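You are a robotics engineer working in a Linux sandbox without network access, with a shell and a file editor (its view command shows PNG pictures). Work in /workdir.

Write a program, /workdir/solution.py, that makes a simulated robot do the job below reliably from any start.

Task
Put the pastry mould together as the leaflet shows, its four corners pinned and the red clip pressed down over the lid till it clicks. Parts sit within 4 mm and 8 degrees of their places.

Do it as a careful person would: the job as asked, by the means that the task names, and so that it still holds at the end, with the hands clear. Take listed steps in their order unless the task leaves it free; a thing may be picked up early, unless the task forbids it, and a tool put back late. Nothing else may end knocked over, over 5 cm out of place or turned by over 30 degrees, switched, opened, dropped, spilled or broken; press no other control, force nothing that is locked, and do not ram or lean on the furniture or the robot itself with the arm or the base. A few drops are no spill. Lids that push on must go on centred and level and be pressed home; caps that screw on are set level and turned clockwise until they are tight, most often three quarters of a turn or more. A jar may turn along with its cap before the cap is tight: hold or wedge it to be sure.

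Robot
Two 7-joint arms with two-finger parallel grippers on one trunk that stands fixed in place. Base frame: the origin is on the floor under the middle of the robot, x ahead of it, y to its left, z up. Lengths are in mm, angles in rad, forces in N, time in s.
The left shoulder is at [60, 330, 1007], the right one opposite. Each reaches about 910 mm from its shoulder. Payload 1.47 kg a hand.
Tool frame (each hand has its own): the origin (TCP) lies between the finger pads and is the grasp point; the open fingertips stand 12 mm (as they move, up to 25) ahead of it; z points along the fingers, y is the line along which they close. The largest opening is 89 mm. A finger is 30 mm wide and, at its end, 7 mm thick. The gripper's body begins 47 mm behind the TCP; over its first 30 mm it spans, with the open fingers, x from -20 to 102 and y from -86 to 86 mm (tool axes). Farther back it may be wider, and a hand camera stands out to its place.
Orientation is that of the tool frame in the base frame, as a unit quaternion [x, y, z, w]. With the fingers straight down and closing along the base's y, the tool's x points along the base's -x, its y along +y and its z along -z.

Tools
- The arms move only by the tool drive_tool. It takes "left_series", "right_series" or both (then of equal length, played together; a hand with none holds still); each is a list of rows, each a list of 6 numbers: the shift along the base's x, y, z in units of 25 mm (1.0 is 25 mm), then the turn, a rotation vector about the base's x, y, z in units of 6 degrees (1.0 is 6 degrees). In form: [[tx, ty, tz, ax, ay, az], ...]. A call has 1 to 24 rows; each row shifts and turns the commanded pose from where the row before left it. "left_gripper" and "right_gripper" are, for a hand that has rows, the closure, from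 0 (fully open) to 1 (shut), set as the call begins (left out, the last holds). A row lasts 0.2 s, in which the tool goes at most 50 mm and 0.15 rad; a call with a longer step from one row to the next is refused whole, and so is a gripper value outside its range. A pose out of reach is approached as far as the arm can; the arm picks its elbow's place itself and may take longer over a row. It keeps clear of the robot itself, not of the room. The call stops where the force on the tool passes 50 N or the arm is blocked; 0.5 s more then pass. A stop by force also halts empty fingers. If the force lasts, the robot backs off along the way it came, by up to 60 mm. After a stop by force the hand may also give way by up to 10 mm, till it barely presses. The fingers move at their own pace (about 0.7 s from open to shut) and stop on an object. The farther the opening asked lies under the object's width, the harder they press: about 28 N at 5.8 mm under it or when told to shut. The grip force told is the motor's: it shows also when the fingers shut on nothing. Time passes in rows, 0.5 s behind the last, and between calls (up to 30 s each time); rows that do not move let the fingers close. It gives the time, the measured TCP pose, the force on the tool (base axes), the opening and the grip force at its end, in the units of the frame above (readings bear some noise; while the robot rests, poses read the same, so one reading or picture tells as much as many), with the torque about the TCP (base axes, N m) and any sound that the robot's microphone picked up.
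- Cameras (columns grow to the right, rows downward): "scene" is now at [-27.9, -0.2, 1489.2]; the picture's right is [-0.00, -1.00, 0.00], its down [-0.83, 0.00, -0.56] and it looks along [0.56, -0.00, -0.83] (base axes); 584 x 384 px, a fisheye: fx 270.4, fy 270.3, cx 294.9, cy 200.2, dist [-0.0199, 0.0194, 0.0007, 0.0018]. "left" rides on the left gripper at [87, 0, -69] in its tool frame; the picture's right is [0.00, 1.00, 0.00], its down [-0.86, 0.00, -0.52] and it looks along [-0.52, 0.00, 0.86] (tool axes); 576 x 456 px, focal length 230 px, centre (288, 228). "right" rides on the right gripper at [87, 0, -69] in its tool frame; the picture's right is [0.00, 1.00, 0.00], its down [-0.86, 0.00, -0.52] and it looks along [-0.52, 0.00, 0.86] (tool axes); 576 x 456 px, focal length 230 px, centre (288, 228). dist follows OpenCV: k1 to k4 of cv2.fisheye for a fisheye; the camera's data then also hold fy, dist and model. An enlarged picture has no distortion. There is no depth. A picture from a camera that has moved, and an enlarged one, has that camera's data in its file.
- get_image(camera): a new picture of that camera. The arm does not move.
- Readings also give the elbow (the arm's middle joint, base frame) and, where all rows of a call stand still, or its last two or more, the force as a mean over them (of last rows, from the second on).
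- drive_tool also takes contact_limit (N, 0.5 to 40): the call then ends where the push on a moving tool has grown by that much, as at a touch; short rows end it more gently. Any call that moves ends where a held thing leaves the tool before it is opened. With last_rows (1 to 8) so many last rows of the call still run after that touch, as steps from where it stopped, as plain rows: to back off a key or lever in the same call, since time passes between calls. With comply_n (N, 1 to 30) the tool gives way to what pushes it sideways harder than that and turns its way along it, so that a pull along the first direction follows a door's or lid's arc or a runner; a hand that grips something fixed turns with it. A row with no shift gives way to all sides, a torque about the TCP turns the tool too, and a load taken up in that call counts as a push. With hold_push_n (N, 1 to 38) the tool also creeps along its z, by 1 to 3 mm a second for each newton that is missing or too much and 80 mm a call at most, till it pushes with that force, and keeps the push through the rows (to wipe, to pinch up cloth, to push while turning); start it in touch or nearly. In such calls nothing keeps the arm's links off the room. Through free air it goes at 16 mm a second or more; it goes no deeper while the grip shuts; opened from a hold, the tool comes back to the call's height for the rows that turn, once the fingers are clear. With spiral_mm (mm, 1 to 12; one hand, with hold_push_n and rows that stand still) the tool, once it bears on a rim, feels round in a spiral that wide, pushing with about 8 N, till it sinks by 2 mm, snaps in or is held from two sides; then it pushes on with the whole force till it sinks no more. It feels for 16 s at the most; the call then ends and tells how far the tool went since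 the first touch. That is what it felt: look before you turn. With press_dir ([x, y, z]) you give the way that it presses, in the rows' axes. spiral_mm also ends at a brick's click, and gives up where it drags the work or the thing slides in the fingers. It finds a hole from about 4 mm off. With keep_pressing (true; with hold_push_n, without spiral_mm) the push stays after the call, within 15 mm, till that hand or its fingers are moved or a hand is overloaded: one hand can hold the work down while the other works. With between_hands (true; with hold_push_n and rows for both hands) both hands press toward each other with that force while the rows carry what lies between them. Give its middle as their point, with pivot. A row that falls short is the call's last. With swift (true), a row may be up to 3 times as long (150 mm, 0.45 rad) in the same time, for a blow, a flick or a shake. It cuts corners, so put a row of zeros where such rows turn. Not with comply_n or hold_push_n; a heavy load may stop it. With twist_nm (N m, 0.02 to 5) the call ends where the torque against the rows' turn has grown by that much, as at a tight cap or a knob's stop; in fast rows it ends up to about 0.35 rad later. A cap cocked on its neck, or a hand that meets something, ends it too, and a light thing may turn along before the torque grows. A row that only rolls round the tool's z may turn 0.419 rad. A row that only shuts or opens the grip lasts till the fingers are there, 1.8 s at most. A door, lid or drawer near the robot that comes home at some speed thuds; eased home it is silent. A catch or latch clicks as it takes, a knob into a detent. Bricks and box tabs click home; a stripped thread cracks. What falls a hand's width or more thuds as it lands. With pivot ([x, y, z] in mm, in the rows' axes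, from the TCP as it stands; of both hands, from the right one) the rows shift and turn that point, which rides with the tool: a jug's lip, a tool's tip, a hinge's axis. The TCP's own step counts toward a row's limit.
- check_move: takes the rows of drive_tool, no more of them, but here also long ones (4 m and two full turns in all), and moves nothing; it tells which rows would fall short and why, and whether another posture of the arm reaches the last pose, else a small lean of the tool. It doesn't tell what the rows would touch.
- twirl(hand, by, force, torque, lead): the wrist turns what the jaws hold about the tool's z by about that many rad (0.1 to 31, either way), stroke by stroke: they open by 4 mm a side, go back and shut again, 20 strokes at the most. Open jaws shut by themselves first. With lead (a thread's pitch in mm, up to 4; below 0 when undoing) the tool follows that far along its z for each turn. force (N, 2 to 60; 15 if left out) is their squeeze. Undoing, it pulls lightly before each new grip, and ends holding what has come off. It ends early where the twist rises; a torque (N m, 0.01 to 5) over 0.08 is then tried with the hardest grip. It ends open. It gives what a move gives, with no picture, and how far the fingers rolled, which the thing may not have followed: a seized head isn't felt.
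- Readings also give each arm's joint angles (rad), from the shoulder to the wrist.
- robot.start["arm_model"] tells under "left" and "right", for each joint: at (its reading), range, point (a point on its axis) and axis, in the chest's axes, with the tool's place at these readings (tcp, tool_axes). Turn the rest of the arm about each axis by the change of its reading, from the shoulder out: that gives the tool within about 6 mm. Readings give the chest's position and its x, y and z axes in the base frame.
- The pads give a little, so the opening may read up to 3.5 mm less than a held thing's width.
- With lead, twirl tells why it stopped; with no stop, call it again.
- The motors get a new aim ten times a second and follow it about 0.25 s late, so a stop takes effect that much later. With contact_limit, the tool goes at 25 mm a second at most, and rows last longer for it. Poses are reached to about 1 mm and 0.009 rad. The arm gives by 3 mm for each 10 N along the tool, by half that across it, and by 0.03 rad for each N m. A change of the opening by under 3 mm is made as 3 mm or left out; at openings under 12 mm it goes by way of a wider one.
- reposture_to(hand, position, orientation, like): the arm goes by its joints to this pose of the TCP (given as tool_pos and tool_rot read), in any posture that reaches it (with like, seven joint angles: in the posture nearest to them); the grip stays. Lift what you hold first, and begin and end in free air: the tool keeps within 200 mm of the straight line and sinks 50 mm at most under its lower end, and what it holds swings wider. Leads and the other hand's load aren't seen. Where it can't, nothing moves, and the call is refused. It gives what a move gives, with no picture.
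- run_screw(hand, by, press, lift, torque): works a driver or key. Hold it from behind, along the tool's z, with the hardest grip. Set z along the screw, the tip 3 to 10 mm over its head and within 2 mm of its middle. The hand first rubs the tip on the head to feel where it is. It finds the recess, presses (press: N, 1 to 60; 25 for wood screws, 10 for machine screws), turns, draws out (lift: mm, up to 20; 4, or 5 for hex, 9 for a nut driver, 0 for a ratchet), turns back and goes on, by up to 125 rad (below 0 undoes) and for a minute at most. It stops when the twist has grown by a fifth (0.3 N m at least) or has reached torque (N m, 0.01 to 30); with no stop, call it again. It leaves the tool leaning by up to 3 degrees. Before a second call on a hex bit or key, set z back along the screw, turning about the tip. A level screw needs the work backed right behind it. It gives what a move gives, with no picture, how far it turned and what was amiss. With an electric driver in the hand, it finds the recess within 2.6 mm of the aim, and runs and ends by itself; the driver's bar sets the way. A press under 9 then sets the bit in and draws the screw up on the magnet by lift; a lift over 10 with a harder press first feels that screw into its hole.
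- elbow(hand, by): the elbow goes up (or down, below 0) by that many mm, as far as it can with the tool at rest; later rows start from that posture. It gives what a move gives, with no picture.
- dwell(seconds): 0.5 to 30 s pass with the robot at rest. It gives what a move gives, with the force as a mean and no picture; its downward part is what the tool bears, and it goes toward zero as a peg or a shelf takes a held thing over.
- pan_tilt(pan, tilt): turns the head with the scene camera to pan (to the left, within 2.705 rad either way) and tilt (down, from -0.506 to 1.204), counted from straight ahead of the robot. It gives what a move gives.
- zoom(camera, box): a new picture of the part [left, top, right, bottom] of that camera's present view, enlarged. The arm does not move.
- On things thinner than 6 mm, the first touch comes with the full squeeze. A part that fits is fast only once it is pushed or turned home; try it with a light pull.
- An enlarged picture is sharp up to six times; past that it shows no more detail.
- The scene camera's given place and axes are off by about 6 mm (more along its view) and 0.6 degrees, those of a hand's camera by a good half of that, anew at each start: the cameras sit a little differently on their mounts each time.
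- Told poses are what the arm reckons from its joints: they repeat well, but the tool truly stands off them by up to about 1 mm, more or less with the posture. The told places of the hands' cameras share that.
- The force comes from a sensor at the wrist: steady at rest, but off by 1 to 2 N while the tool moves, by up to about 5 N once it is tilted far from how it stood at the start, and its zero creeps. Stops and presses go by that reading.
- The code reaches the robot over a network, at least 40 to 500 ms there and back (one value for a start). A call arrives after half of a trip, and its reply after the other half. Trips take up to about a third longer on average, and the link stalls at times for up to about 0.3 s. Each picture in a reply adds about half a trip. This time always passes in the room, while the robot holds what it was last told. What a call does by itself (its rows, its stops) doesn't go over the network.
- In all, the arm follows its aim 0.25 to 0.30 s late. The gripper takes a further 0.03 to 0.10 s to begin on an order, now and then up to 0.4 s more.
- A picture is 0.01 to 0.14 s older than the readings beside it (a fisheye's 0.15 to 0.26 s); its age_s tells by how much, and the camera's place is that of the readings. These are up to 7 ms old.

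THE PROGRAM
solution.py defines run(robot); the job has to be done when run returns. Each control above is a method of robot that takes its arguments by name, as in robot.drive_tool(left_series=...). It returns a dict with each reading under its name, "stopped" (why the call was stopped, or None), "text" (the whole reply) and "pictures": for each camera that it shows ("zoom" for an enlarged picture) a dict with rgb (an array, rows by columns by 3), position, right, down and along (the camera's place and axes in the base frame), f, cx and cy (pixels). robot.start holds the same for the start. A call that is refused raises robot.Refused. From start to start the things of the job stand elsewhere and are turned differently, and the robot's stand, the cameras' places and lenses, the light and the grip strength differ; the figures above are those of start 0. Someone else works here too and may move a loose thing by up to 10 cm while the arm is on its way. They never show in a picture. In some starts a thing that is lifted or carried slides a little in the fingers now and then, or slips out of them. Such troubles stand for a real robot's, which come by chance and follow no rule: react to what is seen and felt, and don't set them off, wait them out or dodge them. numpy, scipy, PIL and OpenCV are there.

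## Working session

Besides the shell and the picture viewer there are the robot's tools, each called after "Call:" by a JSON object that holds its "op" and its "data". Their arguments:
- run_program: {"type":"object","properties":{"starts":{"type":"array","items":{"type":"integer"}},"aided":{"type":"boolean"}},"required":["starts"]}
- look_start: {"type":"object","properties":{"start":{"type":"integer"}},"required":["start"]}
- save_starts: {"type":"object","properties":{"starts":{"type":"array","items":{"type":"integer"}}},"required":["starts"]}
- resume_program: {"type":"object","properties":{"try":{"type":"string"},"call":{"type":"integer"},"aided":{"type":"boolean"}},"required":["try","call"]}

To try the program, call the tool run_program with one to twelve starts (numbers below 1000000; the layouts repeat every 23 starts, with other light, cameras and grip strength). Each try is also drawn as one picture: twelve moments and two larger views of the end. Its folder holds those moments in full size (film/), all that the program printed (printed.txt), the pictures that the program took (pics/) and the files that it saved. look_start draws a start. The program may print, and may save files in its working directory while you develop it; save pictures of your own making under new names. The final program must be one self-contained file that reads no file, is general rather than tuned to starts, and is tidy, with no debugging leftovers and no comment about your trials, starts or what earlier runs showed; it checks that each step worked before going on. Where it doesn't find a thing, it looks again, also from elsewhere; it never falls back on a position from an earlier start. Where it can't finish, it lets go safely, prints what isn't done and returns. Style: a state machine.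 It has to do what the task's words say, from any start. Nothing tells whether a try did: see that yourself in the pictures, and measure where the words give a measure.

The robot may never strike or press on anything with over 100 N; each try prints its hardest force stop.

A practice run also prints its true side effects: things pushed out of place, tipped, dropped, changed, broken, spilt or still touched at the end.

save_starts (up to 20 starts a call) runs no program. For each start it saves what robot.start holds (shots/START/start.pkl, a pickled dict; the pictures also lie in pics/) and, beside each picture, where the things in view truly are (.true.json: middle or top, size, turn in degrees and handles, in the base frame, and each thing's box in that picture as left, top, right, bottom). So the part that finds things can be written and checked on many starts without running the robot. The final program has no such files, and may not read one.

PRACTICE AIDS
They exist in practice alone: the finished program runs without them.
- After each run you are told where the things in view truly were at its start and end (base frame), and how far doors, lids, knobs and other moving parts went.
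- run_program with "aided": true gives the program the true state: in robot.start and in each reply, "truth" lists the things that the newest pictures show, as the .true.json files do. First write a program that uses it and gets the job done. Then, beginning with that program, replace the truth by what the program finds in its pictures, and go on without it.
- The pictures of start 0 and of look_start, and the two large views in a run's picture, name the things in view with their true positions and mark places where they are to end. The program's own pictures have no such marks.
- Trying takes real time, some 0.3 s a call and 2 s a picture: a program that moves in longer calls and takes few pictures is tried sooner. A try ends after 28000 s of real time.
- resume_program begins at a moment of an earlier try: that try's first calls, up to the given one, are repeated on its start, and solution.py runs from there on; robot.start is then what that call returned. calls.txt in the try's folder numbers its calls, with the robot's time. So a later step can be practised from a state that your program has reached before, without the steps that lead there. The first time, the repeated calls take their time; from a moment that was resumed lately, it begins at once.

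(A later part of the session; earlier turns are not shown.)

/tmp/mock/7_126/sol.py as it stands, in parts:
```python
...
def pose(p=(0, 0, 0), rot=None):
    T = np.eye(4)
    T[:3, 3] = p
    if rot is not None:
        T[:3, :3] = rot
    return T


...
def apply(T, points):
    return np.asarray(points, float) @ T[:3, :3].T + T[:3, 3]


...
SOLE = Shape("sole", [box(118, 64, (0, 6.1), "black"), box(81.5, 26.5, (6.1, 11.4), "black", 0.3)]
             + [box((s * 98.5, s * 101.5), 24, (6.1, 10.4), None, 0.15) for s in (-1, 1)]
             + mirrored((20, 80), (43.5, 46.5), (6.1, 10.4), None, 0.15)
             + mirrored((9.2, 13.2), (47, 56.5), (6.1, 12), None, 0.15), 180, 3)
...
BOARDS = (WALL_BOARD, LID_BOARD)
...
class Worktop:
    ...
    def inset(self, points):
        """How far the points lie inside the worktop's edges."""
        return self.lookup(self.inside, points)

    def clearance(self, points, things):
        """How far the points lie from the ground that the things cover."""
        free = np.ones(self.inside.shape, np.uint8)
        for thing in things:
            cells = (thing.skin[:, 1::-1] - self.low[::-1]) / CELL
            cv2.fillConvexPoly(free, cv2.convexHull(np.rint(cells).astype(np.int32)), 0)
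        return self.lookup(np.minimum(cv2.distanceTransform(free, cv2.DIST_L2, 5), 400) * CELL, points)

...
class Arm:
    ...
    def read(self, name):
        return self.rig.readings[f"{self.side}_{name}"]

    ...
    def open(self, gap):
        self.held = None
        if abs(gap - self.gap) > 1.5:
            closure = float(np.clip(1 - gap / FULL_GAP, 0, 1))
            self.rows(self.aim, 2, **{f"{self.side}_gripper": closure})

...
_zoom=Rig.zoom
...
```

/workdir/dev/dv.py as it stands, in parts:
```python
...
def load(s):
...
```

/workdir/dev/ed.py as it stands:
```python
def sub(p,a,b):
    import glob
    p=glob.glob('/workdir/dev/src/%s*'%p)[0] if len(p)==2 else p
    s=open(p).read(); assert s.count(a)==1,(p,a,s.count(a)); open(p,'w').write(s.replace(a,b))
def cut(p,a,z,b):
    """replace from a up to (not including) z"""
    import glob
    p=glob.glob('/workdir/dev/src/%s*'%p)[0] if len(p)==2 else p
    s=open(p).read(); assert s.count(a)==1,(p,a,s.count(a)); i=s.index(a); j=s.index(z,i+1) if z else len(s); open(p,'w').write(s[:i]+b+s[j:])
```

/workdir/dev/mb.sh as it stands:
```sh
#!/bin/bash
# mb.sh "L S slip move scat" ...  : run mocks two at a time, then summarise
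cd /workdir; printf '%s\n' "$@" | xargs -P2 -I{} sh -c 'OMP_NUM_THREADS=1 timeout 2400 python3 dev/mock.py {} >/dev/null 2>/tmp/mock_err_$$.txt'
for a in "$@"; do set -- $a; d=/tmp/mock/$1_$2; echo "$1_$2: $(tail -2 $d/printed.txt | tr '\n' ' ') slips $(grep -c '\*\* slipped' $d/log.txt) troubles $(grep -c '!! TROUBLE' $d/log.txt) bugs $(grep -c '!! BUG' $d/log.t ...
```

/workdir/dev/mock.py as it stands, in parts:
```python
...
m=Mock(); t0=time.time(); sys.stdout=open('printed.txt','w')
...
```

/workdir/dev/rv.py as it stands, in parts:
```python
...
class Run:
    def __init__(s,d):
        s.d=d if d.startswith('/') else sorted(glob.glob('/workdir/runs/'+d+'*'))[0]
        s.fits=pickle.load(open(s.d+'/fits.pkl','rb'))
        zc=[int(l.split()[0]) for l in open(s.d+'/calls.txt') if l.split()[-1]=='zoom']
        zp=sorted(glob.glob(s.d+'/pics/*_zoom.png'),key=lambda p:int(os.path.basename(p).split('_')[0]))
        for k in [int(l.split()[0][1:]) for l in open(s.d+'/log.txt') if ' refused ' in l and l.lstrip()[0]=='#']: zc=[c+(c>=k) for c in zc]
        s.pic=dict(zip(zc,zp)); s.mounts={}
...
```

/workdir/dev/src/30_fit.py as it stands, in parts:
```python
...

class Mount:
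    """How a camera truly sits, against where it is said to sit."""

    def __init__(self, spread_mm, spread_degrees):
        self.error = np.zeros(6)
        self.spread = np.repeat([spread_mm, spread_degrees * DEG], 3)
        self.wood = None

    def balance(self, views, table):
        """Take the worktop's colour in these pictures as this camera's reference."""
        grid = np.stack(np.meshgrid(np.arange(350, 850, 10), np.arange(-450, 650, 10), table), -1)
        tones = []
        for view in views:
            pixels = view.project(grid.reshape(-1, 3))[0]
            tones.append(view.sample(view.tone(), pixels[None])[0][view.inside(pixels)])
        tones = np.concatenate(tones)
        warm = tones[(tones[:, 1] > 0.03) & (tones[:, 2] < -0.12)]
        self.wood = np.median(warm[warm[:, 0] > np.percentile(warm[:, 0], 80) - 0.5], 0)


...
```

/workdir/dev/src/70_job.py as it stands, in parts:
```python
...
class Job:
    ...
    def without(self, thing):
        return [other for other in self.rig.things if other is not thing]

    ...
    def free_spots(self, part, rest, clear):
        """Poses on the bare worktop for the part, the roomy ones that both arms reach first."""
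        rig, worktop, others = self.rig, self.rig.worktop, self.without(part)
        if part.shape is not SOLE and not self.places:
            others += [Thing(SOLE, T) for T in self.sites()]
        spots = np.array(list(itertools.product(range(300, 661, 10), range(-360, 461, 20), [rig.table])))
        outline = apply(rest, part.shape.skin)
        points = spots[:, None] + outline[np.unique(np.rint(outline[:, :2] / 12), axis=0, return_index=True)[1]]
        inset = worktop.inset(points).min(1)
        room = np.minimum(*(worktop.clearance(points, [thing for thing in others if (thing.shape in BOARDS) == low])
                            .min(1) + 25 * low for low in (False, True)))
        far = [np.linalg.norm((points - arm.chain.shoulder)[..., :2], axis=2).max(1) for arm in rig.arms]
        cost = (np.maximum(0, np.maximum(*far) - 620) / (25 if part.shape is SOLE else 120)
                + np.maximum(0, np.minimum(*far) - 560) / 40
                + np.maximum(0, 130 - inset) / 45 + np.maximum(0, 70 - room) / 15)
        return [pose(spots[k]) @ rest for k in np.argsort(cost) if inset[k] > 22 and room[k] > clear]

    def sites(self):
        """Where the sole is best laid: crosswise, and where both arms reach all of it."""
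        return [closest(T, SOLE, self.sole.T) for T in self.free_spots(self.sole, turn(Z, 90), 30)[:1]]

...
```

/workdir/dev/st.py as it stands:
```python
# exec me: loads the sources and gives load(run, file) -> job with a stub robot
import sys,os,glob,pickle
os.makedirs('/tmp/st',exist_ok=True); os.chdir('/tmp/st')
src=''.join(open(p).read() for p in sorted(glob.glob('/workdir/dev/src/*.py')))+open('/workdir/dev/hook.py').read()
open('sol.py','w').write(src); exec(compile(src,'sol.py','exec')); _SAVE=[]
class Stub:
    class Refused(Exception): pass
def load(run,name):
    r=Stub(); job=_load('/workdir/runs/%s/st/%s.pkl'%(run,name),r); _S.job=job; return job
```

Call:
{"op": "run_program", "data": {"starts": [20,21,22,19,27,28,32,33]}}

```text
start 20: the program ran to its end; ended at 1012 s after 533 calls; force stops 0; side effects: pm pin2 on the floor; picture: runs/025_start20/film.png
truly, at the start (base frame, mm): mould sole middle [694.0, 47.0, 746.0], turned -89.0 degrees; long mould wall middle [824.0, 351.0, 787.0], turned -81.0 degrees; short mould wall middle [628.0, 329.0, 787.0], turned -175.0 degrees; long mould wall middle [760.0, 255.0, 787.0], turned 116.0 degrees; short mould wall middle [626.0, 448.0, 787.0], turned -67.0 degrees; corner pin middle [720.0, -159.0, 792.0], turned -90.0 degrees; corner pin middle [720.0, -204.0, 792.0], turned -90.0 degrees; corner pin middle [720.0, -249.0, 792.0], turned -90.0 degrees; corner pin middle [720.0, -294.0, 792.0], turned -90.0 degrees; mould lid middle [803.0, -258.0, 763.0], turned -90.0 degrees; pastry chimney middle [700.0, -117.0, 758.0], turned -73.0 degrees; pastry chimney middle [658.0, -291.0, 770.0], turned 131.0 degrees; lid clip middle [660.0, -342.0, 805.0], turned -90.0 degrees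; mould wall board middle [728.0, 336.0, 746.0], turned -81.0 degrees
truly, at the end (base frame, mm): mould sole middle [379.0, -40.0, 746.0], turned -90.0 degrees; long mould wall middle [342.0, -40.0, 782.0], turned 90.0 degrees; short mould wall middle [380.0, 53.0, 782.0], turned 0.0 degrees; long mould wall middle [417.0, -41.0, 782.0], turned -90.0 degrees; short mould wall middle [380.0, -133.0, 782.0], turned 179.0 degrees; corner pin middle [421.0, -137.0, 797.0], turned -45.0 degrees; corner pin middle [421.0, 56.0, 797.0], turned -134.0 degrees; corner pin middle [311.0, -273.0, 6.0], turned -157.0 degrees; corner pin middle [338.0, -136.0, 797.0], turned -135.0 degrees; mould lid middle [803.0, -258.0, 763.0], turned -90.0 degrees; pastry chimney middle [700.0, -117.0, 758.0], turned -73.0 degrees; pastry chimney middle [658.0, -291.0, 770.0], turned 131.0 degrees; lid clip middle [660.0, -342.0, 805.0], turned -90.0 degrees
Looking again: the sole slipped out of the left hand.
Looking again: the sole slipped out of the left hand.
Looking again: the long wall slipped out of the left hand.
Looking again: the pin slipped out of the right hand.
Looking again: the pin is not where it was.
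Not done: pin, lid, clip, chimney, chimney

start 21: the program ran to its end; ended at 807 s after 457 calls; force stops 0; side effects: none; picture: runs/025_start21/film.png
truly, at the start (base frame, mm): mould sole middle [621.0, 58.0, 746.0], turned -94.0 degrees; long mould wall middle [807.0, 249.0, 754.0], turned 87.0 degrees; short mould wall middle [514.0, 318.0, 787.0], turned 160.0 degrees; long mould wall middle [636.0, 351.0, 787.0], turned 84.0 degrees; short mould wall middle [718.0, 458.0, 787.0], turned -76.0 degrees; corner pin middle [624.0, -150.0, 792.0], turned -90.0 degrees; corner pin middle [624.0, -195.0, 792.0], turned -90.0 degrees; corner pin middle [624.0, -240.0, 792.0], turned -90.0 degrees; corner pin middle [624.0, -285.0, 792.0], turned -90.0 degrees; mould lid middle [697.0, -366.0, 763.0], turned -91.0 degrees; pastry chimney middle [669.0, -235.0, 770.0], turned 126.0 degrees; pastry chimney middle [698.0, -184.0, 770.0], turned 100.0 degrees; lid clip middle [565.0, -334.0, 805.0], turned -90.0 degrees; mould lid board middle [619.0, -249.0, 762.0], turned -90.0 degrees; mould wall board middle [633.0, 351.0, 746.0], turned -96.0 degrees
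truly, at the end (base frame, mm): mould sole middle [380.0, 40.0, 746.0], turned -90.0 degrees; long mould wall middle [343.0, 39.0, 782.0], turned 90.0 degrees; short mould wall middle [382.0, -54.0, 782.0], turned 180.0 degrees; long mould wall middle [418.0, 39.0, 782.0], turned -90.0 degrees; short mould wall middle [381.0, 132.0, 782.0], turned 0.0 degrees; corner pin middle [422.0, 137.0, 797.0], turned -136.0 degrees; corner pin middle [422.0, -58.0, 797.0], turned -46.0 degrees; corner pin middle [340.0, 137.0, 797.0], turned -90.0 degrees; corner pin middle [340.0, -57.0, 797.0], turned -137.0 degrees; mould lid middle [380.0, 40.0, 822.0], turned -90.0 degrees; pastry chimney middle [380.0, 99.0, 824.0], turned 127.0 degrees; pastry chimney middle [380.0, -21.0, 824.0], turned 101.0 degrees; lid clip middle [380.0, 40.0, 800.0], turned 90.0 degrees
The mould is put together.

start 22: the program ran to its end; ended at 868 s after 508 calls; force stops 0; side effects: none; picture: runs/025_start22/film.png
truly, at the start (base frame, mm): mould sole middle [590.0, 95.0, 746.0], turned -90.0 degrees; long mould wall middle [747.0, 402.0, 787.0], turned -81.0 degrees; short mould wall middle [514.0, 362.0, 787.0], turned 155.0 degrees; long mould wall middle [590.0, 199.0, 751.0], turned -176.0 degrees; short mould wall middle [683.0, 474.0, 787.0], turned -106.0 degrees; corner pin middle [614.0, -104.0, 792.0], turned -88.0 degrees; corner pin middle [616.0, -149.0, 792.0], turned -88.0 degrees; corner pin middle [617.0, -194.0, 792.0], turned -88.0 degrees; corner pin middle [618.0, -239.0, 792.0], turned -88.0 degrees; mould lid middle [687.0, -257.0, 763.0], turned -82.0 degrees; pastry chimney middle [651.0, -60.0, 758.0], turned 82.0 degrees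; pastry chimney middle [527.0, -200.0, 770.0], turned 69.0 degrees; lid clip middle [560.0, -289.0, 805.0], turned -88.0 degrees; mould lid board middle [612.0, -202.0, 762.0], turned -88.0 degrees; mould wall board middle [610.0, 385.0, 746.0], turned -90.0 degrees
truly, at the end (base frame, mm): mould sole middle [359.0, 40.0, 746.0], turned -90.0 degrees; long mould wall middle [322.0, 39.0, 782.0], turned 90.0 degrees; short mould wall middle [361.0, -53.0, 782.0], turned -180.0 degrees; long mould wall middle [397.0, 40.0, 782.0], turned -90.0 degrees; short mould wall middle [360.0, 132.0, 782.0], turned 0.0 degrees; corner pin middle [401.0, 136.0, 797.0], turned -88.0 degrees; corner pin middle [402.0, -56.0, 797.0], turned 137.0 degrees; corner pin middle [318.0, 135.0, 797.0], turned 137.0 degrees; corner pin middle [320.0, -57.0, 797.0], turned -87.0 degrees; mould lid middle [360.0, 40.0, 822.0], turned 90.0 degrees; pastry chimney middle [360.0, 100.0, 824.0], turned 80.0 degrees; pastry chimney middle [360.0, -20.0, 824.0], turned 70.0 degrees; lid clip middle [359.0, 40.0, 800.0], turned 90.0 degrees
The mould is put together.

start 19: the program ran to its end; ended at 964 s after 466 calls; force stops 0; side effects: none; picture: runs/025_start19/film.png
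truly, at the start (base frame, mm): mould sole middle [637.0, 126.0, 746.0], turned -88.0 degrees; long mould wall middle [636.0, 294.0, 787.0], turned -56.0 degrees; short mould wall middle [491.0, 391.0, 787.0], turned 170.0 degrees; long mould wall middle [534.0, 432.0, 787.0], turned 161.0 degrees; short mould wall middle [518.0, 514.0, 787.0], turned 8.0 degrees; corner pin middle [615.0, -92.0, 792.0], turned -90.0 degrees; corner pin middle [615.0, -137.0, 792.0], turned -90.0 degrees; corner pin middle [615.0, -182.0, 792.0], turned -90.0 degrees; mould lid middle [701.0, -207.0, 763.0], turned 105.0 degrees; pastry chimney middle [540.0, -50.0, 770.0], turned -90.0 degrees; pastry chimney middle [563.0, -285.0, 758.0], turned 8.0 degrees; lid clip middle [555.0, -230.0, 805.0], turned -90.0 degrees
truly, at the end (base frame, mm): mould sole middle [360.0, 40.0, 746.0], turned -90.0 degrees; long mould wall middle [399.0, 40.0, 782.0], turned -90.0 degrees; short mould wall middle [361.0, 132.0, 782.0], turned 0.0 degrees; long mould wall middle [323.0, 40.0, 782.0], turned 90.0 degrees; short mould wall middle [361.0, -53.0, 782.0], turned 180.0 degrees; corner pin middle [403.0, 136.0, 797.0], turned -136.0 degrees; corner pin middle [402.0, -57.0, 797.0], turned 135.0 degrees; corner pin middle [320.0, 136.0, 797.0], turned -91.0 degrees; corner pin middle [319.0, -56.0, 797.0], turned -91.0 degrees; mould lid middle [361.0, 39.0, 822.0], turned -90.0 degrees; pastry chimney middle [362.0, 99.0, 824.0], turned -91.0 degrees; pastry chimney middle [362.0, -21.0, 824.0], turned 9.0 degrees; lid clip middle [360.0, 40.0, 800.0], turned 91.0 degrees
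The mould is put together.

start 27: the program ran to its end; ended at 911 s after 505 calls; force stops 0; side effects: none; picture: runs/025_start27/film.png
truly, at the start (base frame, mm): mould sole middle [590.0, 145.0, 746.0], turned -90.0 degrees; long mould wall middle [678.0, 289.0, 786.0], turned 71.0 degrees; short mould wall middle [510.0, 384.0, 787.0], turned -171.0 degrees; long mould wall middle [666.0, 533.0, 787.0], turned 94.0 degrees; short mould wall middle [563.0, 623.0, 747.0], turned 178.0 degrees; corner pin middle [615.0, -47.0, 792.0], turned -90.0 degrees; corner pin middle [615.0, -92.0, 792.0], turned -90.0 degrees; corner pin middle [615.0, -137.0, 792.0], turned -90.0 degrees; corner pin middle [615.0, -182.0, 792.0], turned -90.0 degrees; mould lid middle [701.0, -123.0, 763.0], turned -90.0 degrees; pastry chimney middle [545.0, -286.0, 758.0], turned 107.0 degrees; pastry chimney middle [671.0, -333.0, 758.0], turned -54.0 degrees; lid clip middle [555.0, -230.0, 805.0], turned -90.0 degrees; mould lid board middle [610.0, -145.0, 762.0], turned -90.0 degrees; mould wall board middle [610.0, 435.0, 746.0], turned -90.0 degrees
truly, at the end (base frame, mm): mould sole middle [360.0, -39.0, 746.0], turned -90.0 degrees; long mould wall middle [398.0, -38.0, 782.0], turned -91.0 degrees; short mould wall middle [362.0, 54.0, 782.0], turned -1.0 degrees; long mould wall middle [322.0, -39.0, 782.0], turned 89.0 degrees; short mould wall middle [358.0, -132.0, 782.0], turned -179.0 degrees; corner pin middle [403.0, 58.0, 797.0], turned -90.0 degrees; corner pin middle [320.0, 59.0, 797.0], turned -91.0 degrees; corner pin middle [400.0, -134.0, 797.0], turned -90.0 degrees; corner pin middle [317.0, -137.0, 797.0], turned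 -135.0 degrees; mould lid middle [360.0, -39.0, 822.0], turned 90.0 degrees; pastry chimney middle [360.0, 20.0, 824.0], turned 107.0 degrees; pastry chimney middle [360.0, -99.0, 824.0], turned 53.0 degrees; lid clip middle [360.0, -39.0, 800.0], turned 90.0 degrees
The mould is put together.

start 28: the program ran to its end; ended at 840 s after 481 calls; force stops 0; side effects: none; picture: runs/025_start28/film.png
truly, at the start (base frame, mm): mould sole middle [592.0, 50.0, 746.0], turned -93.0 degrees; long mould wall middle [786.0, 204.0, 751.0], turned 89.0 degrees; short mould wall middle [650.0, 457.0, 787.0], turned 80.0 degrees; long mould wall middle [627.0, 297.0, 787.0], turned 93.0 degrees; short mould wall middle [556.0, 447.0, 787.0], turned -147.0 degrees; corner pin middle [615.0, -147.0, 792.0], turned -90.0 degrees; corner pin middle [615.0, -192.0, 792.0], turned -90.0 degrees; corner pin middle [615.0, -237.0, 792.0], turned -90.0 degrees; corner pin middle [615.0, -282.0, 792.0], turned -90.0 degrees; mould lid middle [685.0, -163.0, 763.0], turned 92.0 degrees; pastry chimney middle [663.0, -303.0, 770.0], turned -180.0 degrees; pastry chimney middle [609.0, -413.0, 752.0], turned -143.0 degrees; lid clip middle [555.0, -330.0, 805.0], turned -90.0 degrees; mould lid board middle [610.0, -245.0, 762.0], turned -90.0 degrees; mould wall board middle [625.0, 357.0, 746.0], turned -101.0 degrees
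truly, at the end (base frame, mm): mould sole middle [379.0, 41.0, 746.0], turned -90.0 degrees; long mould wall middle [341.0, 41.0, 782.0], turned 90.0 degrees; short mould wall middle [379.0, 134.0, 782.0], turned 0.0 degrees; long mould wall middle [417.0, 42.0, 782.0], turned -90.0 degrees; short mould wall middle [379.0, -52.0, 782.0], turned -179.0 degrees; corner pin middle [421.0, 138.0, 797.0], turned -90.0 degrees; corner pin middle [420.0, -55.0, 797.0], turned -91.0 degrees; corner pin middle [337.0, 138.0, 797.0], turned 135.0 degrees; corner pin middle [338.0, -57.0, 797.0], turned -135.0 degrees; mould lid middle [380.0, 39.0, 822.0], turned -90.0 degrees; pastry chimney middle [380.0, -21.0, 824.0], turned 180.0 degrees; pastry chimney middle [381.0, 99.0, 824.0], turned 45.0 degrees; lid clip middle [379.0, 41.0, 800.0], turned 91.0 degrees
Looking again: the mould seems to have been disturbed.
The mould is put together.

start 32: the program ran to its end; ended at 838 s after 471 calls; force stops 0; side effects: none; picture: runs/025_start32/film.png
truly, at the start (base frame, mm): mould sole middle [590.0, 145.0, 746.0], turned -90.0 degrees; long mould wall middle [508.0, 499.0, 787.0], turned 92.0 degrees; short mould wall middle [672.0, 311.0, 787.0], turned -93.0 degrees; long mould wall middle [801.0, 304.0, 753.0], turned 92.0 degrees; short mould wall middle [603.0, 401.0, 787.0], turned -87.0 degrees; corner pin middle [615.0, -47.0, 792.0], turned -90.0 degrees; corner pin middle [615.0, -92.0, 792.0], turned -90.0 degrees; corner pin middle [615.0, -137.0, 792.0], turned -90.0 degrees; corner pin middle [615.0, -182.0, 792.0], turned -90.0 degrees; mould lid middle [698.0, -145.0, 763.0], turned -90.0 degrees; pastry chimney middle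 [572.0, -166.0, 770.0], turned 92.0 degrees; pastry chimney middle [665.0, -20.0, 770.0], turned -54.0 degrees; lid clip middle [555.0, -230.0, 805.0], turned -90.0 degrees; mould lid board middle [610.0, -145.0, 762.0], turned -90.0 degrees; mould wall board middle [611.0, 432.0, 746.0], turned -88.0 degrees
truly, at the end (base frame, mm): mould sole middle [360.0, -41.0, 746.0], turned -90.0 degrees; long mould wall middle [397.0, -41.0, 782.0], turned -90.0 degrees; short mould wall middle [359.0, 52.0, 782.0], turned 1.0 degrees; long mould wall middle [322.0, -41.0, 782.0], turned 90.0 degrees; short mould wall middle [360.0, -134.0, 782.0], turned 180.0 degrees; corner pin middle [400.0, 55.0, 797.0], turned -134.0 degrees; corner pin middle [317.0, 55.0, 797.0], turned 136.0 degrees; corner pin middle [402.0, -139.0, 797.0], turned -45.0 degrees; corner pin middle [318.0, -138.0, 797.0], turned 91.0 degrees; mould lid middle [360.0, -43.0, 823.0], turned 90.0 degrees; pastry chimney middle [361.0, 18.0, 824.0], turned -88.0 degrees; pastry chimney middle [360.0, -103.0, 824.0], turned 135.0 degrees; lid clip middle [360.0, -41.0, 800.0], turned -90.0 degrees
Looking again: the left hand did not close rightly on the chimney.
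The mould is put together.

start 33: the program ran to its end; ended at 760 s after 431 calls; force stops 0; side effects: none; picture: runs/025_start33/film.png
truly, at the start (base frame, mm): mould sole middle [602.0, 161.0, 746.0], turned -89.0 degrees; long mould wall middle [503.0, 565.0, 787.0], turned 47.0 degrees; short mould wall middle [620.0, 348.0, 787.0], turned -91.0 degrees; long mould wall middle [469.0, 403.0, 787.0], turned -9.0 degrees; short mould wall middle [636.0, 554.0, 787.0], turned -105.0 degrees; corner pin middle [615.0, -47.0, 792.0], turned -90.0 degrees; corner pin middle [615.0, -92.0, 792.0], turned -90.0 degrees; corner pin middle [615.0, -137.0, 792.0], turned -90.0 degrees; corner pin middle [615.0, -182.0, 792.0], turned -90.0 degrees; mould lid middle [698.0, -145.0, 763.0], turned -90.0 degrees; pastry chimney middle [518.0, -172.0, 770.0], turned 157.0 degrees; pastry chimney middle [663.0, -292.0, 758.0], turned 95.0 degrees; lid clip middle [555.0, -230.0, 805.0], turned -90.0 degrees; mould lid board middle [610.0, -145.0, 762.0], turned -90.0 degrees; mould wall board middle [588.0, 439.0, 746.0], turned -91.0 degrees
truly, at the end (base frame, mm): mould sole middle [359.0, 41.0, 746.0], turned -90.0 degrees; long mould wall middle [321.0, 41.0, 782.0], turned 90.0 degrees; short mould wall middle [358.0, 134.0, 782.0], turned 0.0 degrees; long mould wall middle [397.0, 41.0, 782.0], turned -90.0 degrees; short mould wall middle [357.0, -52.0, 782.0], turned -180.0 degrees; corner pin middle [400.0, 138.0, 797.0], turned -90.0 degrees; corner pin middle [399.0, -55.0, 797.0], turned -91.0 degrees; corner pin middle [317.0, 138.0, 797.0], turned 134.0 degrees; corner pin middle [317.0, -57.0, 797.0], turned -136.0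 degrees; mould lid middle [359.0, 40.0, 822.0], turned -90.0 degrees; pastry chimney middle [359.0, 100.0, 824.0], turned 158.0 degrees; pastry chimney middle [360.0, -20.0, 824.0], turned 95.0 degrees; lid clip middle [360.0, 41.0, 800.0], turned 90.0 degrees
The mould is put together.
```

```bash
cd /workdir; ls runs/025_start20 runs/025_start20/film; ls runs/025_start20/pics | wc -l; grep -n -i -E "left the tool|thud|heard" runs/025_start20/calls.txt | cut -c1-250 | head -20; sed -n 1,4p runs/025_start20/calls.txt | cut -c1-300
```

```text
runs/025_start20:
calls.txt
film
film.png
pics
printed.txt
solution.py

runs/025_start20/film:
00_0s.png
01_37s.png
02_82s.png
03_121s.png
04_170s.png
05_216s.png
06_315s.png
07_391s.png
08_544s.png
09_765s.png
10_851s.png
11_1012s.png
416
1 3.2 s reposture_to
2 7.4 s reposture_to
3 8.6 s pan_tilt
4 8.7 s get_image
```

View /workdir/runs/025_start20/film.png

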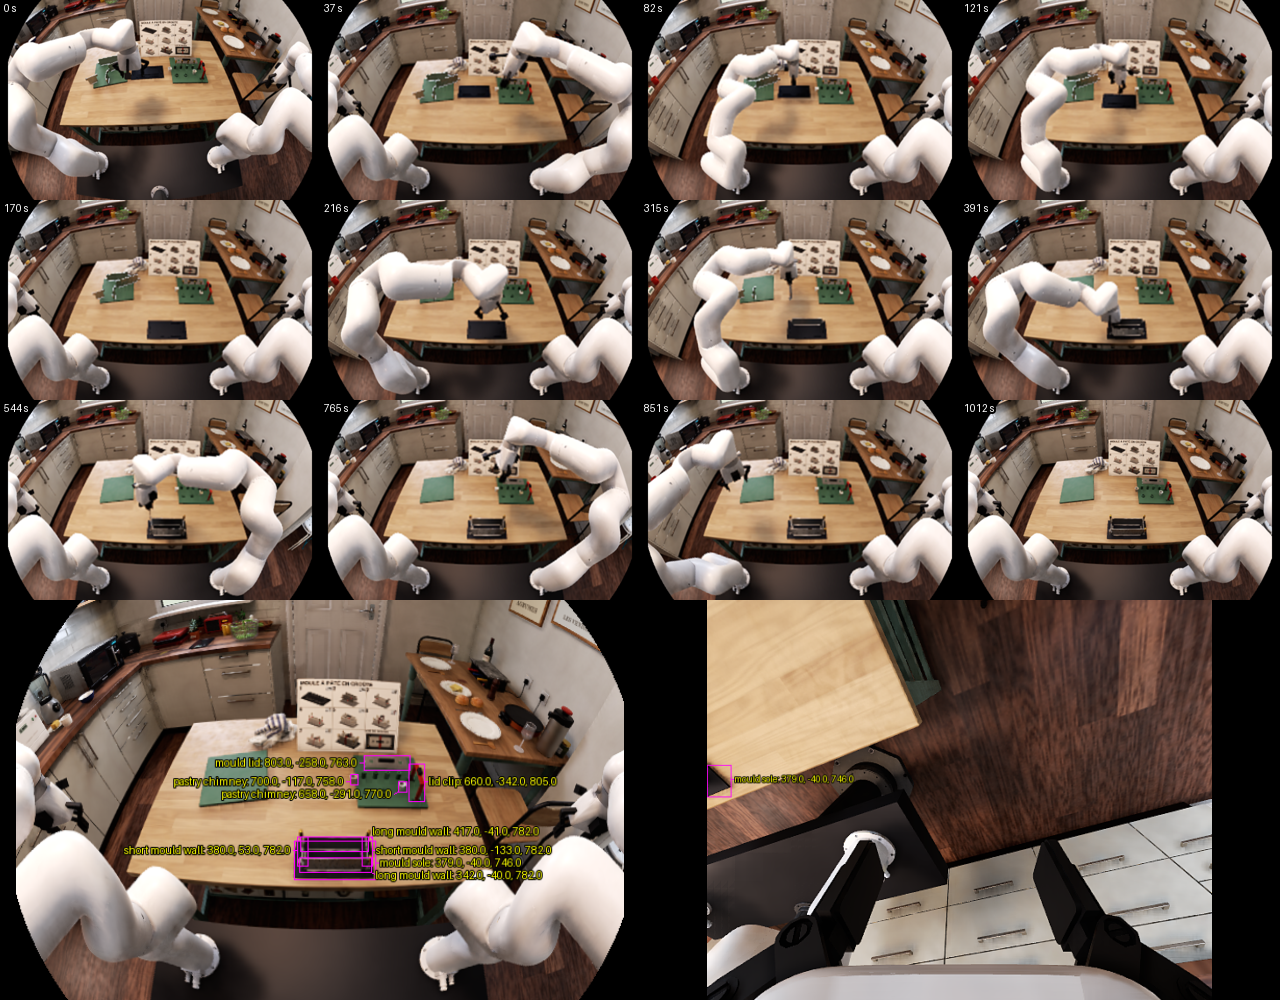

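```bash
cd /workdir; awk '$2>500 && $2<720' runs/025_start20/calls.txt | awk '{printf "%s:%d:%s ",$1,$2,substr($4,1,3)}'; echo; python3 - <<'EOF'
import json,glob,os
for f in sorted(glob.glob('/workdir/runs/025_start20/pics/*.json')):
    n=int(os.path.basename(f)[:3])
    if 310<n<420:
        d=json.load(open(f))
        p=d.get('position') or d
        if p[2]<1400: print(os.path.basename(f)[:-5],[round(v) for v in p],end=' | ')
EOF
```

```text
298:502:dri 299:508:dri 300:511:dri 301:512:dri 302:514:dri 303:514:zoo 304:514:zoo 305:518:dri 306:522:rep 307:522:zoo 308:522:zoo 309:524:dri 310:526:dri 311:527:dri 312:529:dri 313:531:dri 314:536:dri 315:536:zoo 316:536:zoo 317:539:dri 318:540:zoo 319:540:zoo 320:543:dri 321:545:dri 322:545:zoo 323:546:zoo 324:549:dri 325:550:dri 326:555:dri 327:561:dri 328:564:dri 329:565:dri 330:567:dri 331:567:zoo 332:567:zoo 333:571:dri 334:573:rep 335:574:zoo 336:574:zoo 337:576:dri 338:578:dri 339:579:dri 340:581:dri 341:584:dri 342:588:dri 343:591:rep 344:591:zoo 345:592:zoo 346:594:dri 347:598:rep 348:598:zoo 349:600:rep 350:601:zoo 351:603:rep 352:603:zoo 353:619:rep 354:619:zoo 355:619:zoo 356:619:zoo 357:621:dri 358:623:rep 359:623:zoo 360:628:rep 361:628:zoo 362:632:rep 363:632:zoo 364:635:rep 365:635:zoo 366:637:rep 367:637:zoo 368:639:rep 369:639:zoo 370:642:rep 371:645:rep 372:645:zoo 373:649:rep 374:649:zoo 375:651:rep 376:651:zoo 377:653:rep 378:653:zoo 379:655:rep 380:680:dri 381:682:rep 382:683:dri 383:683:zoo 384:683:zoo 385:684:dri 386:686:dri 387:688:dri 388:689:dri 389:692:dri 390:696:dri 391:696:zoo 392:697:zoo 393:699:dri 394:699:zoo 395:700:zoo 396:702:dri 397:704:dri 398:705:zoo 399:705:zoo 400:708:dri 401:708:dri 402:709:dri 403:715:dri 
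316_zoom [720, -247, 977] | 324_zoom [486, -201, 995] | 329_zoom [485, -201, 970] | 332_zoom [483, -198, 974] | 343_zoom [479, -194, 986] | 347_zoom [719, -119, 977] | 355_zoom [484, 123, 993] | 358_zoom [485, 124, 990] | 363_zoom [485, 123, 964] | 372_zoom [485, 125, 976] | 377_zoom [719, -164, 977] | 390_zoom [365, -245, 1089] | 392_zoom [433, -166, 1090] | 394_zoom [366, -85, 1090] | 402_zoom [489, 590, 1158] | 404_zoom [490, 409, 1159] | 406_zoom [489, 230, 1159] | 408_zoom [682, 184, 1159] | 410_zoom [682, 363, 1159] | 412_zoom [682, 544, 1159] | 415_zoom [488, -270, 1160] | 417_zoom [490, -21, 1159] | 419_zoom [682, -67, 1160] | 
```

```bash
cd /workdir; ls runs/025_start20/pics | grep png | sed -n '/^37[6-9]/,/^395/p' | tr '\n' ' '; python3 - <<'EOF'
import json,glob,os,numpy as np
for f in sorted(glob.glob('/workdir/runs/025_start20/pics/*.json')):
    n=int(os.path.basename(f)[:3])
    if 376<n<396:
        d=json.load(open(f)); p=np.array(d['position']); a=np.array(d['along'])
        print(os.path.basename(f)[:-5],p.round(),(p+a*(760-p[2])/a[2]).round())
EOF
cat dev/mont.py | head -20
```

```text
377_zoom.png 378_zoom.png 386_zoom.png 387_zoom.png 390_zoom.png 392_zoom.png 394_zoom.png 397_zoom.png 398_zoom.png 399_zoom.png 402_zoom.png 404_zoom.png 406_zoom.png 408_zoom.png 410_zoom.png 412_zoom.png 415_zoom.png 417_zoom.png 419_zoom.png 422_zoom.png 427_zoom.png 428_zoom.png 436_zoom.png 437_zoom.png 439_zoom.png 440_zoom.png 443_zoom.png 444_zoom.png 454_zoom.png 455_zoom.png 457_zoom.png 458_zoom.png 459_zoom.png 461_zoom.png 463_zoom.png 465_zoom.png 467_zoom.png 470_zoom.png 472_zoom.png 476_zoom.png 479_zoom.png 481_zoom.png 483_zoom.png 486_zoom.png 489_zoom.png 492_zoom.png 493_zoom.png 495_zoom.png 496_zoom.png 498_zoom.png 500_zoom.png 502_zoom.png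 504_zoom.png 505_zoom.png 506_zoom.png 509_zoom.png 512_zoom.png 514_zoom.png 516_zoom.png 519_zoom.png 521_zoom.png 524_zoom.png 526_zoom.png 528_zoom.png 530_zoom.png 532_zoom.png 534_zoom.png 535_zoom.png 537_zoom.png 539_zoom.png 541_zoom.png 543_zoom.png 545_zoom.png 547_zoom.png 550_zoom.png 552_zoom.png 554_zoom.png 557_zoom.png 559_zoom.png 561_zoom.png 562_zoom.png 564_zoom.png 566_zoom.png 568_zoom.png 570_zoom.png 572_zoom.png 574_zoom.png 577_zoom.png 579_zoom.png 581_zoom.png 583_zoom.png 377_zoom [ 719. -164.  977.] [ 719. -296.  760.]
378_zoom [ -23.    0. 1495.] [559.   0. 760.]
386_zoom [ -23.    0. 1495.] [559.   1. 760.]
387_zoom [ -23.    0. 1495.] [559.   0. 760.]
390_zoom [ 365. -245. 1089.] [329. -41. 760.]
392_zoom [ 433. -166. 1090.] [ 227. -165.  760.]
394_zoom [ 366.  -85. 1090.] [ 330. -287.  760.]
import sys, cv2, numpy as np
# usage: mont.py out cols scale [r] files...
out=sys.argv[1]; cols=int(sys.argv[2]); sc=float(sys.argv[3]); fs=sys.argv[4:]
rot=False
if fs[0]=='r': rot=True; fs=fs[1:]
ims=[]
for f in fs:
    im=cv2.imread(f)
    if rot: im=im[::-1,::-1].copy()
    im=cv2.resize(im,None,fx=sc,fy=sc,interpolation=cv2.INTER_AREA if sc<1 else cv2.INTER_CUBIC)
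    cv2.putText(im,f.split('/')[-1][:-4],(3,12),cv2.FONT_HERSHEY_SIMPLEX,0.45,(0,255,255),1)
    ims.append(im)
H=max(i.shape[0] for i in ims); W=max(i.shape[1] for i in ims)
rows=(len(ims)+cols-1)//cols
M=np.zeros((rows*H,cols*W,3),np.uint8)
for k,i in enumerate(ims): M[k//cols*H:k//cols*H+i.shape[0],k%cols*W:k%cols*W+i.shape[1]]=i
cv2.imwrite(out,M)
```

```bash
cd /workdir/runs/025_start20/pics; python3 /workdir/dev/mont.py /tmp/m.png 3 0.7 378_zoom.png 386_zoom.png 387_zoom.png 390_zoom.png 392_zoom.png 394_zoom.png
```

```text
(no output)
```

View /tmp/m.png

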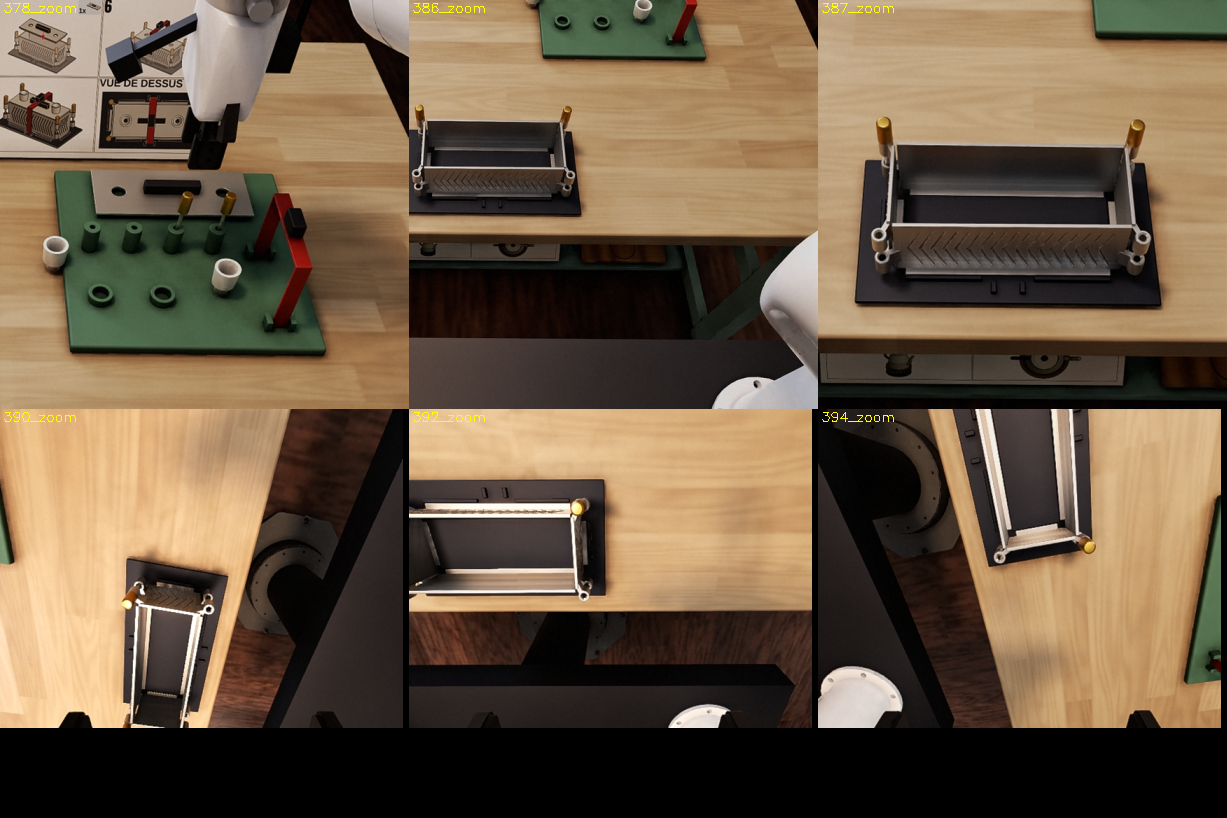

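```bash
cd /workdir; cat dev/drop.py | head -30; for r in 2001 2004 2006 2009; do echo == $r; grep -E "DROP|found pin|rummaged pin|\*\* " runs/024_start$r/log.txt | grep -v "tilt 0\.[0-9] 0" | cut -c1-120 | head -12; done; ls -d runs/*/st | wc -l
```

```text
# ---- dev only: forced drops; start//1000: 0 none, 1 sole+walls, 2 pins, 3 lid/clip/chimneys without pins
import re as _re
_START=int(_re.findall(r'\d+',_os.getcwd())[-1]); _MODE=_START//1000; _RND=np.random.default_rng(_START)
_QUOTA={0:{},1:{SOLE:2,LONG:1,SHORT:2},2:{PIN:1},3:{LID:2,CLIP:1,CHIMNEY:1}}[_MODE]; _DROPS={}
if _MODE: MOST_TROUBLES=40
_follow=Arm.follow
def follow(self,route):
    job=_S.job; long=[k for k,(w,q) in enumerate(route) if len(w)>3]
    key=self.held and (self.held.shape,id(job.place))
    if self.held and len(route)>1: _log('  route',[(len(w),q is not None) for w,q in route],'h %.0f'%max(self.height(T) for w,_ in route for T in w))
    if not self.held or not long or _DROPS.get(key,0)>=_QUOTA.get(self.held.shape,0) or _RND.random()<.15:
        _follow(self,route)
        if self.held and long: _log('  posture off %.2f'%np.abs(self.q-self.chain.postures([self.T])[0][0]).max())
        return
    _DROPS[key]=_DROPS.get(key,0)+1; k=long[0]; _follow(self,route[:k]); part=self.held; way=route[k][0]
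    u=_RND.integers(1,len(way)); self.play(way[:u]); w=self.width; _log('  ** forced drop %d/%d'%(u,len(way)),_desc(part)); self.held=None; self.rig.things.remove(part)
    try: self.play(way[u:u+2],**{self.side+'_gripper':float(max(0,1-(w+14)/FULL_GAP))})
    except Trouble: pass
    raise Trouble(f"the {part.shape.name} slipped (forced)")
Arm.follow=follow
_steps=leaflet_steps
def leaflet_steps(sole):
    keep={0:TIPS,1:(LONG,SHORT),2:(LONG,SHORT,PIN),3:(LONG,SHORT,LID,CLIP,CHIMNEY)}[_MODE]
    return [p for p in _steps(sole) if p.shape in keep]
_choose=Job.choose
def choose(self):
    return self.give_up if self.rig.readings['clock']>2200 else _choose(self)
Job.choose=choose
== 2001
  ** forced drop 10/43 pin [ 626.1 -135.5  863.7] yaw 48.4 tilt 0.6
  found pin [ 576.5 -140.6  744.3] yaw 35.1 tilt 90.0 0.58
  ** forced drop 4/20 pin [ 653.2 -180.5  863.4] yaw 81.1 tilt 0.3
  found pin [ 579.5 -230.4  756.3] yaw -41.0 tilt 90.0 0.60
  ** forced drop 6/19 pin [ 527.1 -268.2  863.8] yaw 76.2 tilt 0.5
  found pin [ 507.  -281.5  744.3] yaw 91.6 tilt 90.0 0.67
  found pin [ 499.4 -283.5  744.2] yaw -84.7 tilt 90.0 0.65
  found pin [ 427.4 -280.4  744.2] yaw 119.5 tilt 90.0 0.54
  found pin [ 385.3 -278.3  744.2] yaw -75.4 tilt 90.0 0.55
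  ** forced drop 9/20 pin [440.4  27.6 855.5] yaw -94.7 tilt 68.2
  found pin [618.1 102.  744.2] yaw 109.6 tilt 90.0 0.54
  found pin [533.2 -96.1 744.3] yaw -137.8 tilt 90.0 0.57
== 2004
  ** forced drop 15/31 pin [524.7  -5.6 863.1] yaw 25.2 tilt 0.6
  found pin [525.6  -4.  743.7] yaw -164.2 tilt 90.0 0.59
  ** forced drop 13/45 pin [577.9 -66.6 863.2] yaw 38.2 tilt 0.2
  found pin [580.1 -49.6 755.7] yaw 78.2 tilt 90.0 0.51
  ** forced drop 12/18 pin [ 348.5 -182.9  863.5] yaw 60.1 tilt 0.9
  found pin [ 304.2 -162.2  743.7] yaw 162.5 tilt 90.0 0.61
  ** forced drop 27/49 pin [407.  205.5 854.8] yaw 11.4 tilt 39.9
  found pin [256.6 283.8 743.7] yaw -128.0 tilt 90.0 0.54
== 2006
  ** forced drop 8/13 pin [535.8  76.7 863.1] yaw 89.4 tilt 1.3
  found pin [526.6  59.  744.9] yaw -106.8 tilt 90.0 0.49
  ** forced drop 7/12 pin [ 421.4 -185.6  864.4] yaw 90.0 tilt 1.9
  found pin [ 422.7 -179.4  744.9] yaw -100.5 tilt 90.0 0.57
  found pin [ 573.7 -101.2  751.7] yaw -35.3 tilt 99.2 0.62
  ** forced drop 4/14 pin [570.5 -71.6 833. ] yaw 62.3 tilt 83.7
  found pin [597.4 -84.8 744.9] yaw 168.7 tilt 90.0 0.48
== 2009
  ** forced drop 7/18 pin [593.9 -40.8 864.5] yaw 72.5 tilt 0.4
  found pin [584.5 -43.9 744.7] yaw -152.6 tilt 90.0 0.54
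  ** forced drop 7/12 pin [ 561.1 -112.3  864.1] yaw 89.8 tilt 1.1
  found pin [ 557.6 -138.1  750.1] yaw -98.1 tilt 76.8 0.54
  found pin [647.1   4.3 744.7] yaw -156.2 tilt 90.0 0.56
  ** WRONG long mould wall [342.0, 40.0, 782.0] 90.0 0 <> long wall [344.3  39.5 787.6] yaw 89.7 tilt 2.7
  found pin [412.3 -89.8 747.3] yaw 74.8 tilt 93.7 0.68
  ** forced drop 1/22 pin [ 656.1 -305.3  851. ] yaw 89.8 tilt 0.2
  found pin [ 617.2 -308.7  756.6] yaw 5.7 tilt 90.0 0.46
  ** WRONG long mould wall [466.0, 51.0, 782.0] -61.0 5 <> long wall [417.8  40.7 781.5] yaw -90.3 tilt 0.3
  ** forced drop 15/43 pin [ 571.7 -123.4  854.3] yaw 141.0 tilt 43.2
  found pin [ 409.3 -143.   744.7] yaw 4.9 tilt 90.0 0.61
62
```

```bash
cd /workdir; cat > /tmp/sites.py <<'EOF'
exec(open('/workdir/dev/st.py').read())
import re
seen={}
for d in sorted(glob.glob('/workdir/runs/*/st'),reverse=True):
    run=d.split('/')[-2]; L=int(re.findall(r'\d+',run)[-1])%23
    if L in seen: continue
    fs=sorted([f[:-4] for f in os.listdir(d) if 'choose' in f],key=lambda s:int(s.split('_')[0]))
    try:
        job=load(run,fs[0])
        if job.places: continue
        T=job.sites()[0]
    except Exception as e: continue
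    w=job.rig.worktop; P=apply(T,SOLE.skin); o=job.without(job.sole)
    seen[L]='%2d %s site %s inset %3.0f boards %3.0f loose %3.0f far %.0f'%(L,run,T[:2,3],w.inset(P).min(),w.clearance(P,[t for t in o if t.shape in BOARDS]).min(),w.clearance(P,[t for t in o if t.shape not in BOARDS]).min(),max(np.linalg.norm((P-a.chain.shoulder)[:,:2],axis=1).max() for a in job.rig.arms))
print('\n'.join(seen[k] for k in sorted(seen)))
EOF
OMP_NUM_THREADS=1 python3 /tmp/sites.py > /tmp/s_old.txt; cat > /tmp/e.py <<'EOF'
exec(open('/workdir/dev/ed.py').read())
sub('30','''class Mount:''','''def excess(value, over):
    return np.maximum(0, value - over)


class Mount:''')
cut('70','''        room = np.minimum(*(worktop.clearance(points, [thing''','''    def sites(self):''','''        room, verge = (worktop.clearance(points, [thing for thing in others if (thing.shape in BOARDS) == low])
                       .min(1) for low in (False, True))
        near, far = np.sort([np.linalg.norm((points - arm.chain.shoulder)[..., :2], axis=2).max(1)
                             for arm in rig.arms], 0)
        if part.shape is SOLE:
            cost = (far / 400 + excess(far, 640) / 20 + excess(140, inset) / 25
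                    + excess(70, room) / 15 + excess(22, verge) / 6)
        else:
            cost = (excess(far, 620) / 120 + excess(near, 560) / 40 + excess(130, inset) / 45
                    + excess(70, np.minimum(room, verge + 25)) / 15)
        free = (inset > 22) & (room > clear) & (verge > clear - 25)
        return [pose(spots[k]) @ rest for k in np.argsort(cost) if free[k]]

''')
sub('70','''"""Where the sole is best laid: crosswise, and where both arms reach all of it."""''','''"""Where the sole is best laid: crosswise, well inside the worktop, and all in reach of both arms."""''')
EOF
python3 /tmp/e.py; OMP_NUM_THREADS=1 python3 /tmp/sites.py > /tmp/s_new.txt; paste -d'|' /tmp/s_old.txt <(cut -d' ' -f3- /tmp/s_new.txt | sed 's/.*site//'); sed -n '/def free_spots/,/def aside/p' dev/src/70_job.py
```

```text
 0 024_start2001 site [380.  40.] inset  72 boards  86 loose 218 far 621| [440.   0.] inset 132 boards  54 loose 172 far 631
 1 023_start47 site [380.  40.] inset  72 boards  86 loose 127 far 621| [440.  20.] inset 132 boards  26 loose  93 far 645
 2 024_start1014 site [380.  40.] inset  72 boards  79 loose 170 far 621| [440.   0.] inset 132 boards  51 loose 142 far 631
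 3 024_start2004 site [360.  40.] inset  68 boards  50 loose 148 far 609| [390.   0.] inset  98 boards  20 loose 103 far 597
 5 024_start2006 site [380.  40.] inset  88 boards  48 loose 178 far 621| [420.  40.] inset 128 boards  38 loose 139 far 647
 8 024_start2009 site [380.  40.] inset  68 boards  62 loose 126 far 621| [450.   0.] inset 138 boards  32 loose 129 far 638
10 024_start3000 site [360.  40.] inset  68 boards  50 loose 116 far 609| [390.  40.] inset  98 boards  20 loose  97 far 627
13 023_start1002 site [360.  40.] inset  68 boards  50 loose 100 far 609| [390.   0.] inset  98 boards  20 loose  70 far 597
14 024_start3004 site [380.  40.] inset  88 boards  48 loose 170 far 621| [420.  40.] inset 128 boards  38 loose 139 far 646
15 023_start38 site [380.  40.] inset  88 boards  48 loose 159 far 621| [420.  40.] inset 128 boards  35 loose 135 far 647
16 023_start1005 site [380.  40.] inset  88 boards  48 loose 176 far 621| [420.  40.] inset 128 boards  38 loose 140 far 647
18 023_start1007 site [360.  40.] inset  68 boards  50 loose 100 far 609| [390.   0.] inset  98 boards  20 loose  70 far 597
19 024_start1008 site [360.  40.] inset  68 boards  48 loose 100 far 609| [380.  40.] inset  88 boards  28 loose  80 far 621
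    def free_spots(self, part, rest, clear):
        """Poses on the bare worktop for the part, the roomy ones that both arms reach first."""
        rig, worktop, others = self.rig, self.rig.worktop, self.without(part)
        if part.shape is not SOLE and not self.places:
            others += [Thing(SOLE, T) for T in self.sites()]
        spots = np.array(list(itertools.product(range(300, 661, 10), range(-360, 461, 20), [rig.table])))
        outline = apply(rest, part.shape.skin)
        points = spots[:, None] + outline[np.unique(np.rint(outline[:, :2] / 12), axis=0, return_index=True)[1]]
        inset = worktop.inset(points).min(1)
        room, verge = (worktop.clearance(points, [thing for thing in others if (thing.shape in BOARDS) == low])
                       .min(1) for low in (False, True))
        near, far = np.sort([np.linalg.norm((points - arm.chain.shoulder)[..., :2], axis=2).max(1)
                             for arm in rig.arms], 0)
        if part.shape is SOLE:
            cost = (far / 400 + excess(far, 640) / 20 + excess(140, inset) / 25
                    + excess(70, room) / 15 + excess(22, verge) / 6)
        else:
            cost = (excess(far, 620) / 120 + excess(near, 560) / 40 + excess(130, inset) / 45
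                    + excess(70, np.minimum(room, verge + 25)) / 15)
        free = (inset > 22) & (room > clear) & (verge > clear - 25)
        return [pose(spots[k]) @ rest for k in np.argsort(cost) if free[k]]

    def sites(self):
        """Where the sole is best laid: crosswise, well inside the worktop, and all in reach of both arms."""
        return [closest(T, SOLE, self.sole.T) for T in self.free_spots(self.sole, turn(Z, 90), 30)[:1]]

    def aside(self, part, choice):
```

```bash
cd /workdir; cat > dev/ends.py <<'EOF'
# ends.py RUN : montage of the last head picture of each try -> /tmp/m.png
import sys,glob,json,os,cv2,numpy as np
ims=[]
for d in sorted(glob.glob('/workdir/runs/%s_*'%sys.argv[1])):
    f=sorted(glob.glob(d+'/pics/*_zoom.png'))[-1]; im=cv2.imread(f); h=im.shape[0]; im=cv2.resize(im[h//6:-h//6,h//6:-h//6],(390,390),interpolation=cv2.INTER_AREA)
    cv2.putText(im,d.split('_')[-1],(3,14),cv2.FONT_HERSHEY_SIMPLEX,0.5,(0,255,255),1); ims.append(im)
while len(ims)%4: ims.append(np.zeros_like(ims[0]))
cv2.imwrite('/tmp/m.png',np.vstack([np.hstack(ims[k:k+4]) for k in range(0,len(ims),4)]))
EOF
python3 dev/ends.py 025; (dev/mb.sh "0 131 0.01" "13 132 0.01" "8 133 0.01 0.003" "5 134 0.01 0.003" > /tmp/mb3.txt 2>&1 &) ; ls runs/025_start32/pics | grep png | tail -6
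```

```text
509_zoom.png
510_zoom.png
513_zoom.png
515_zoom.png
517_zoom.png
519_zoom.png
```

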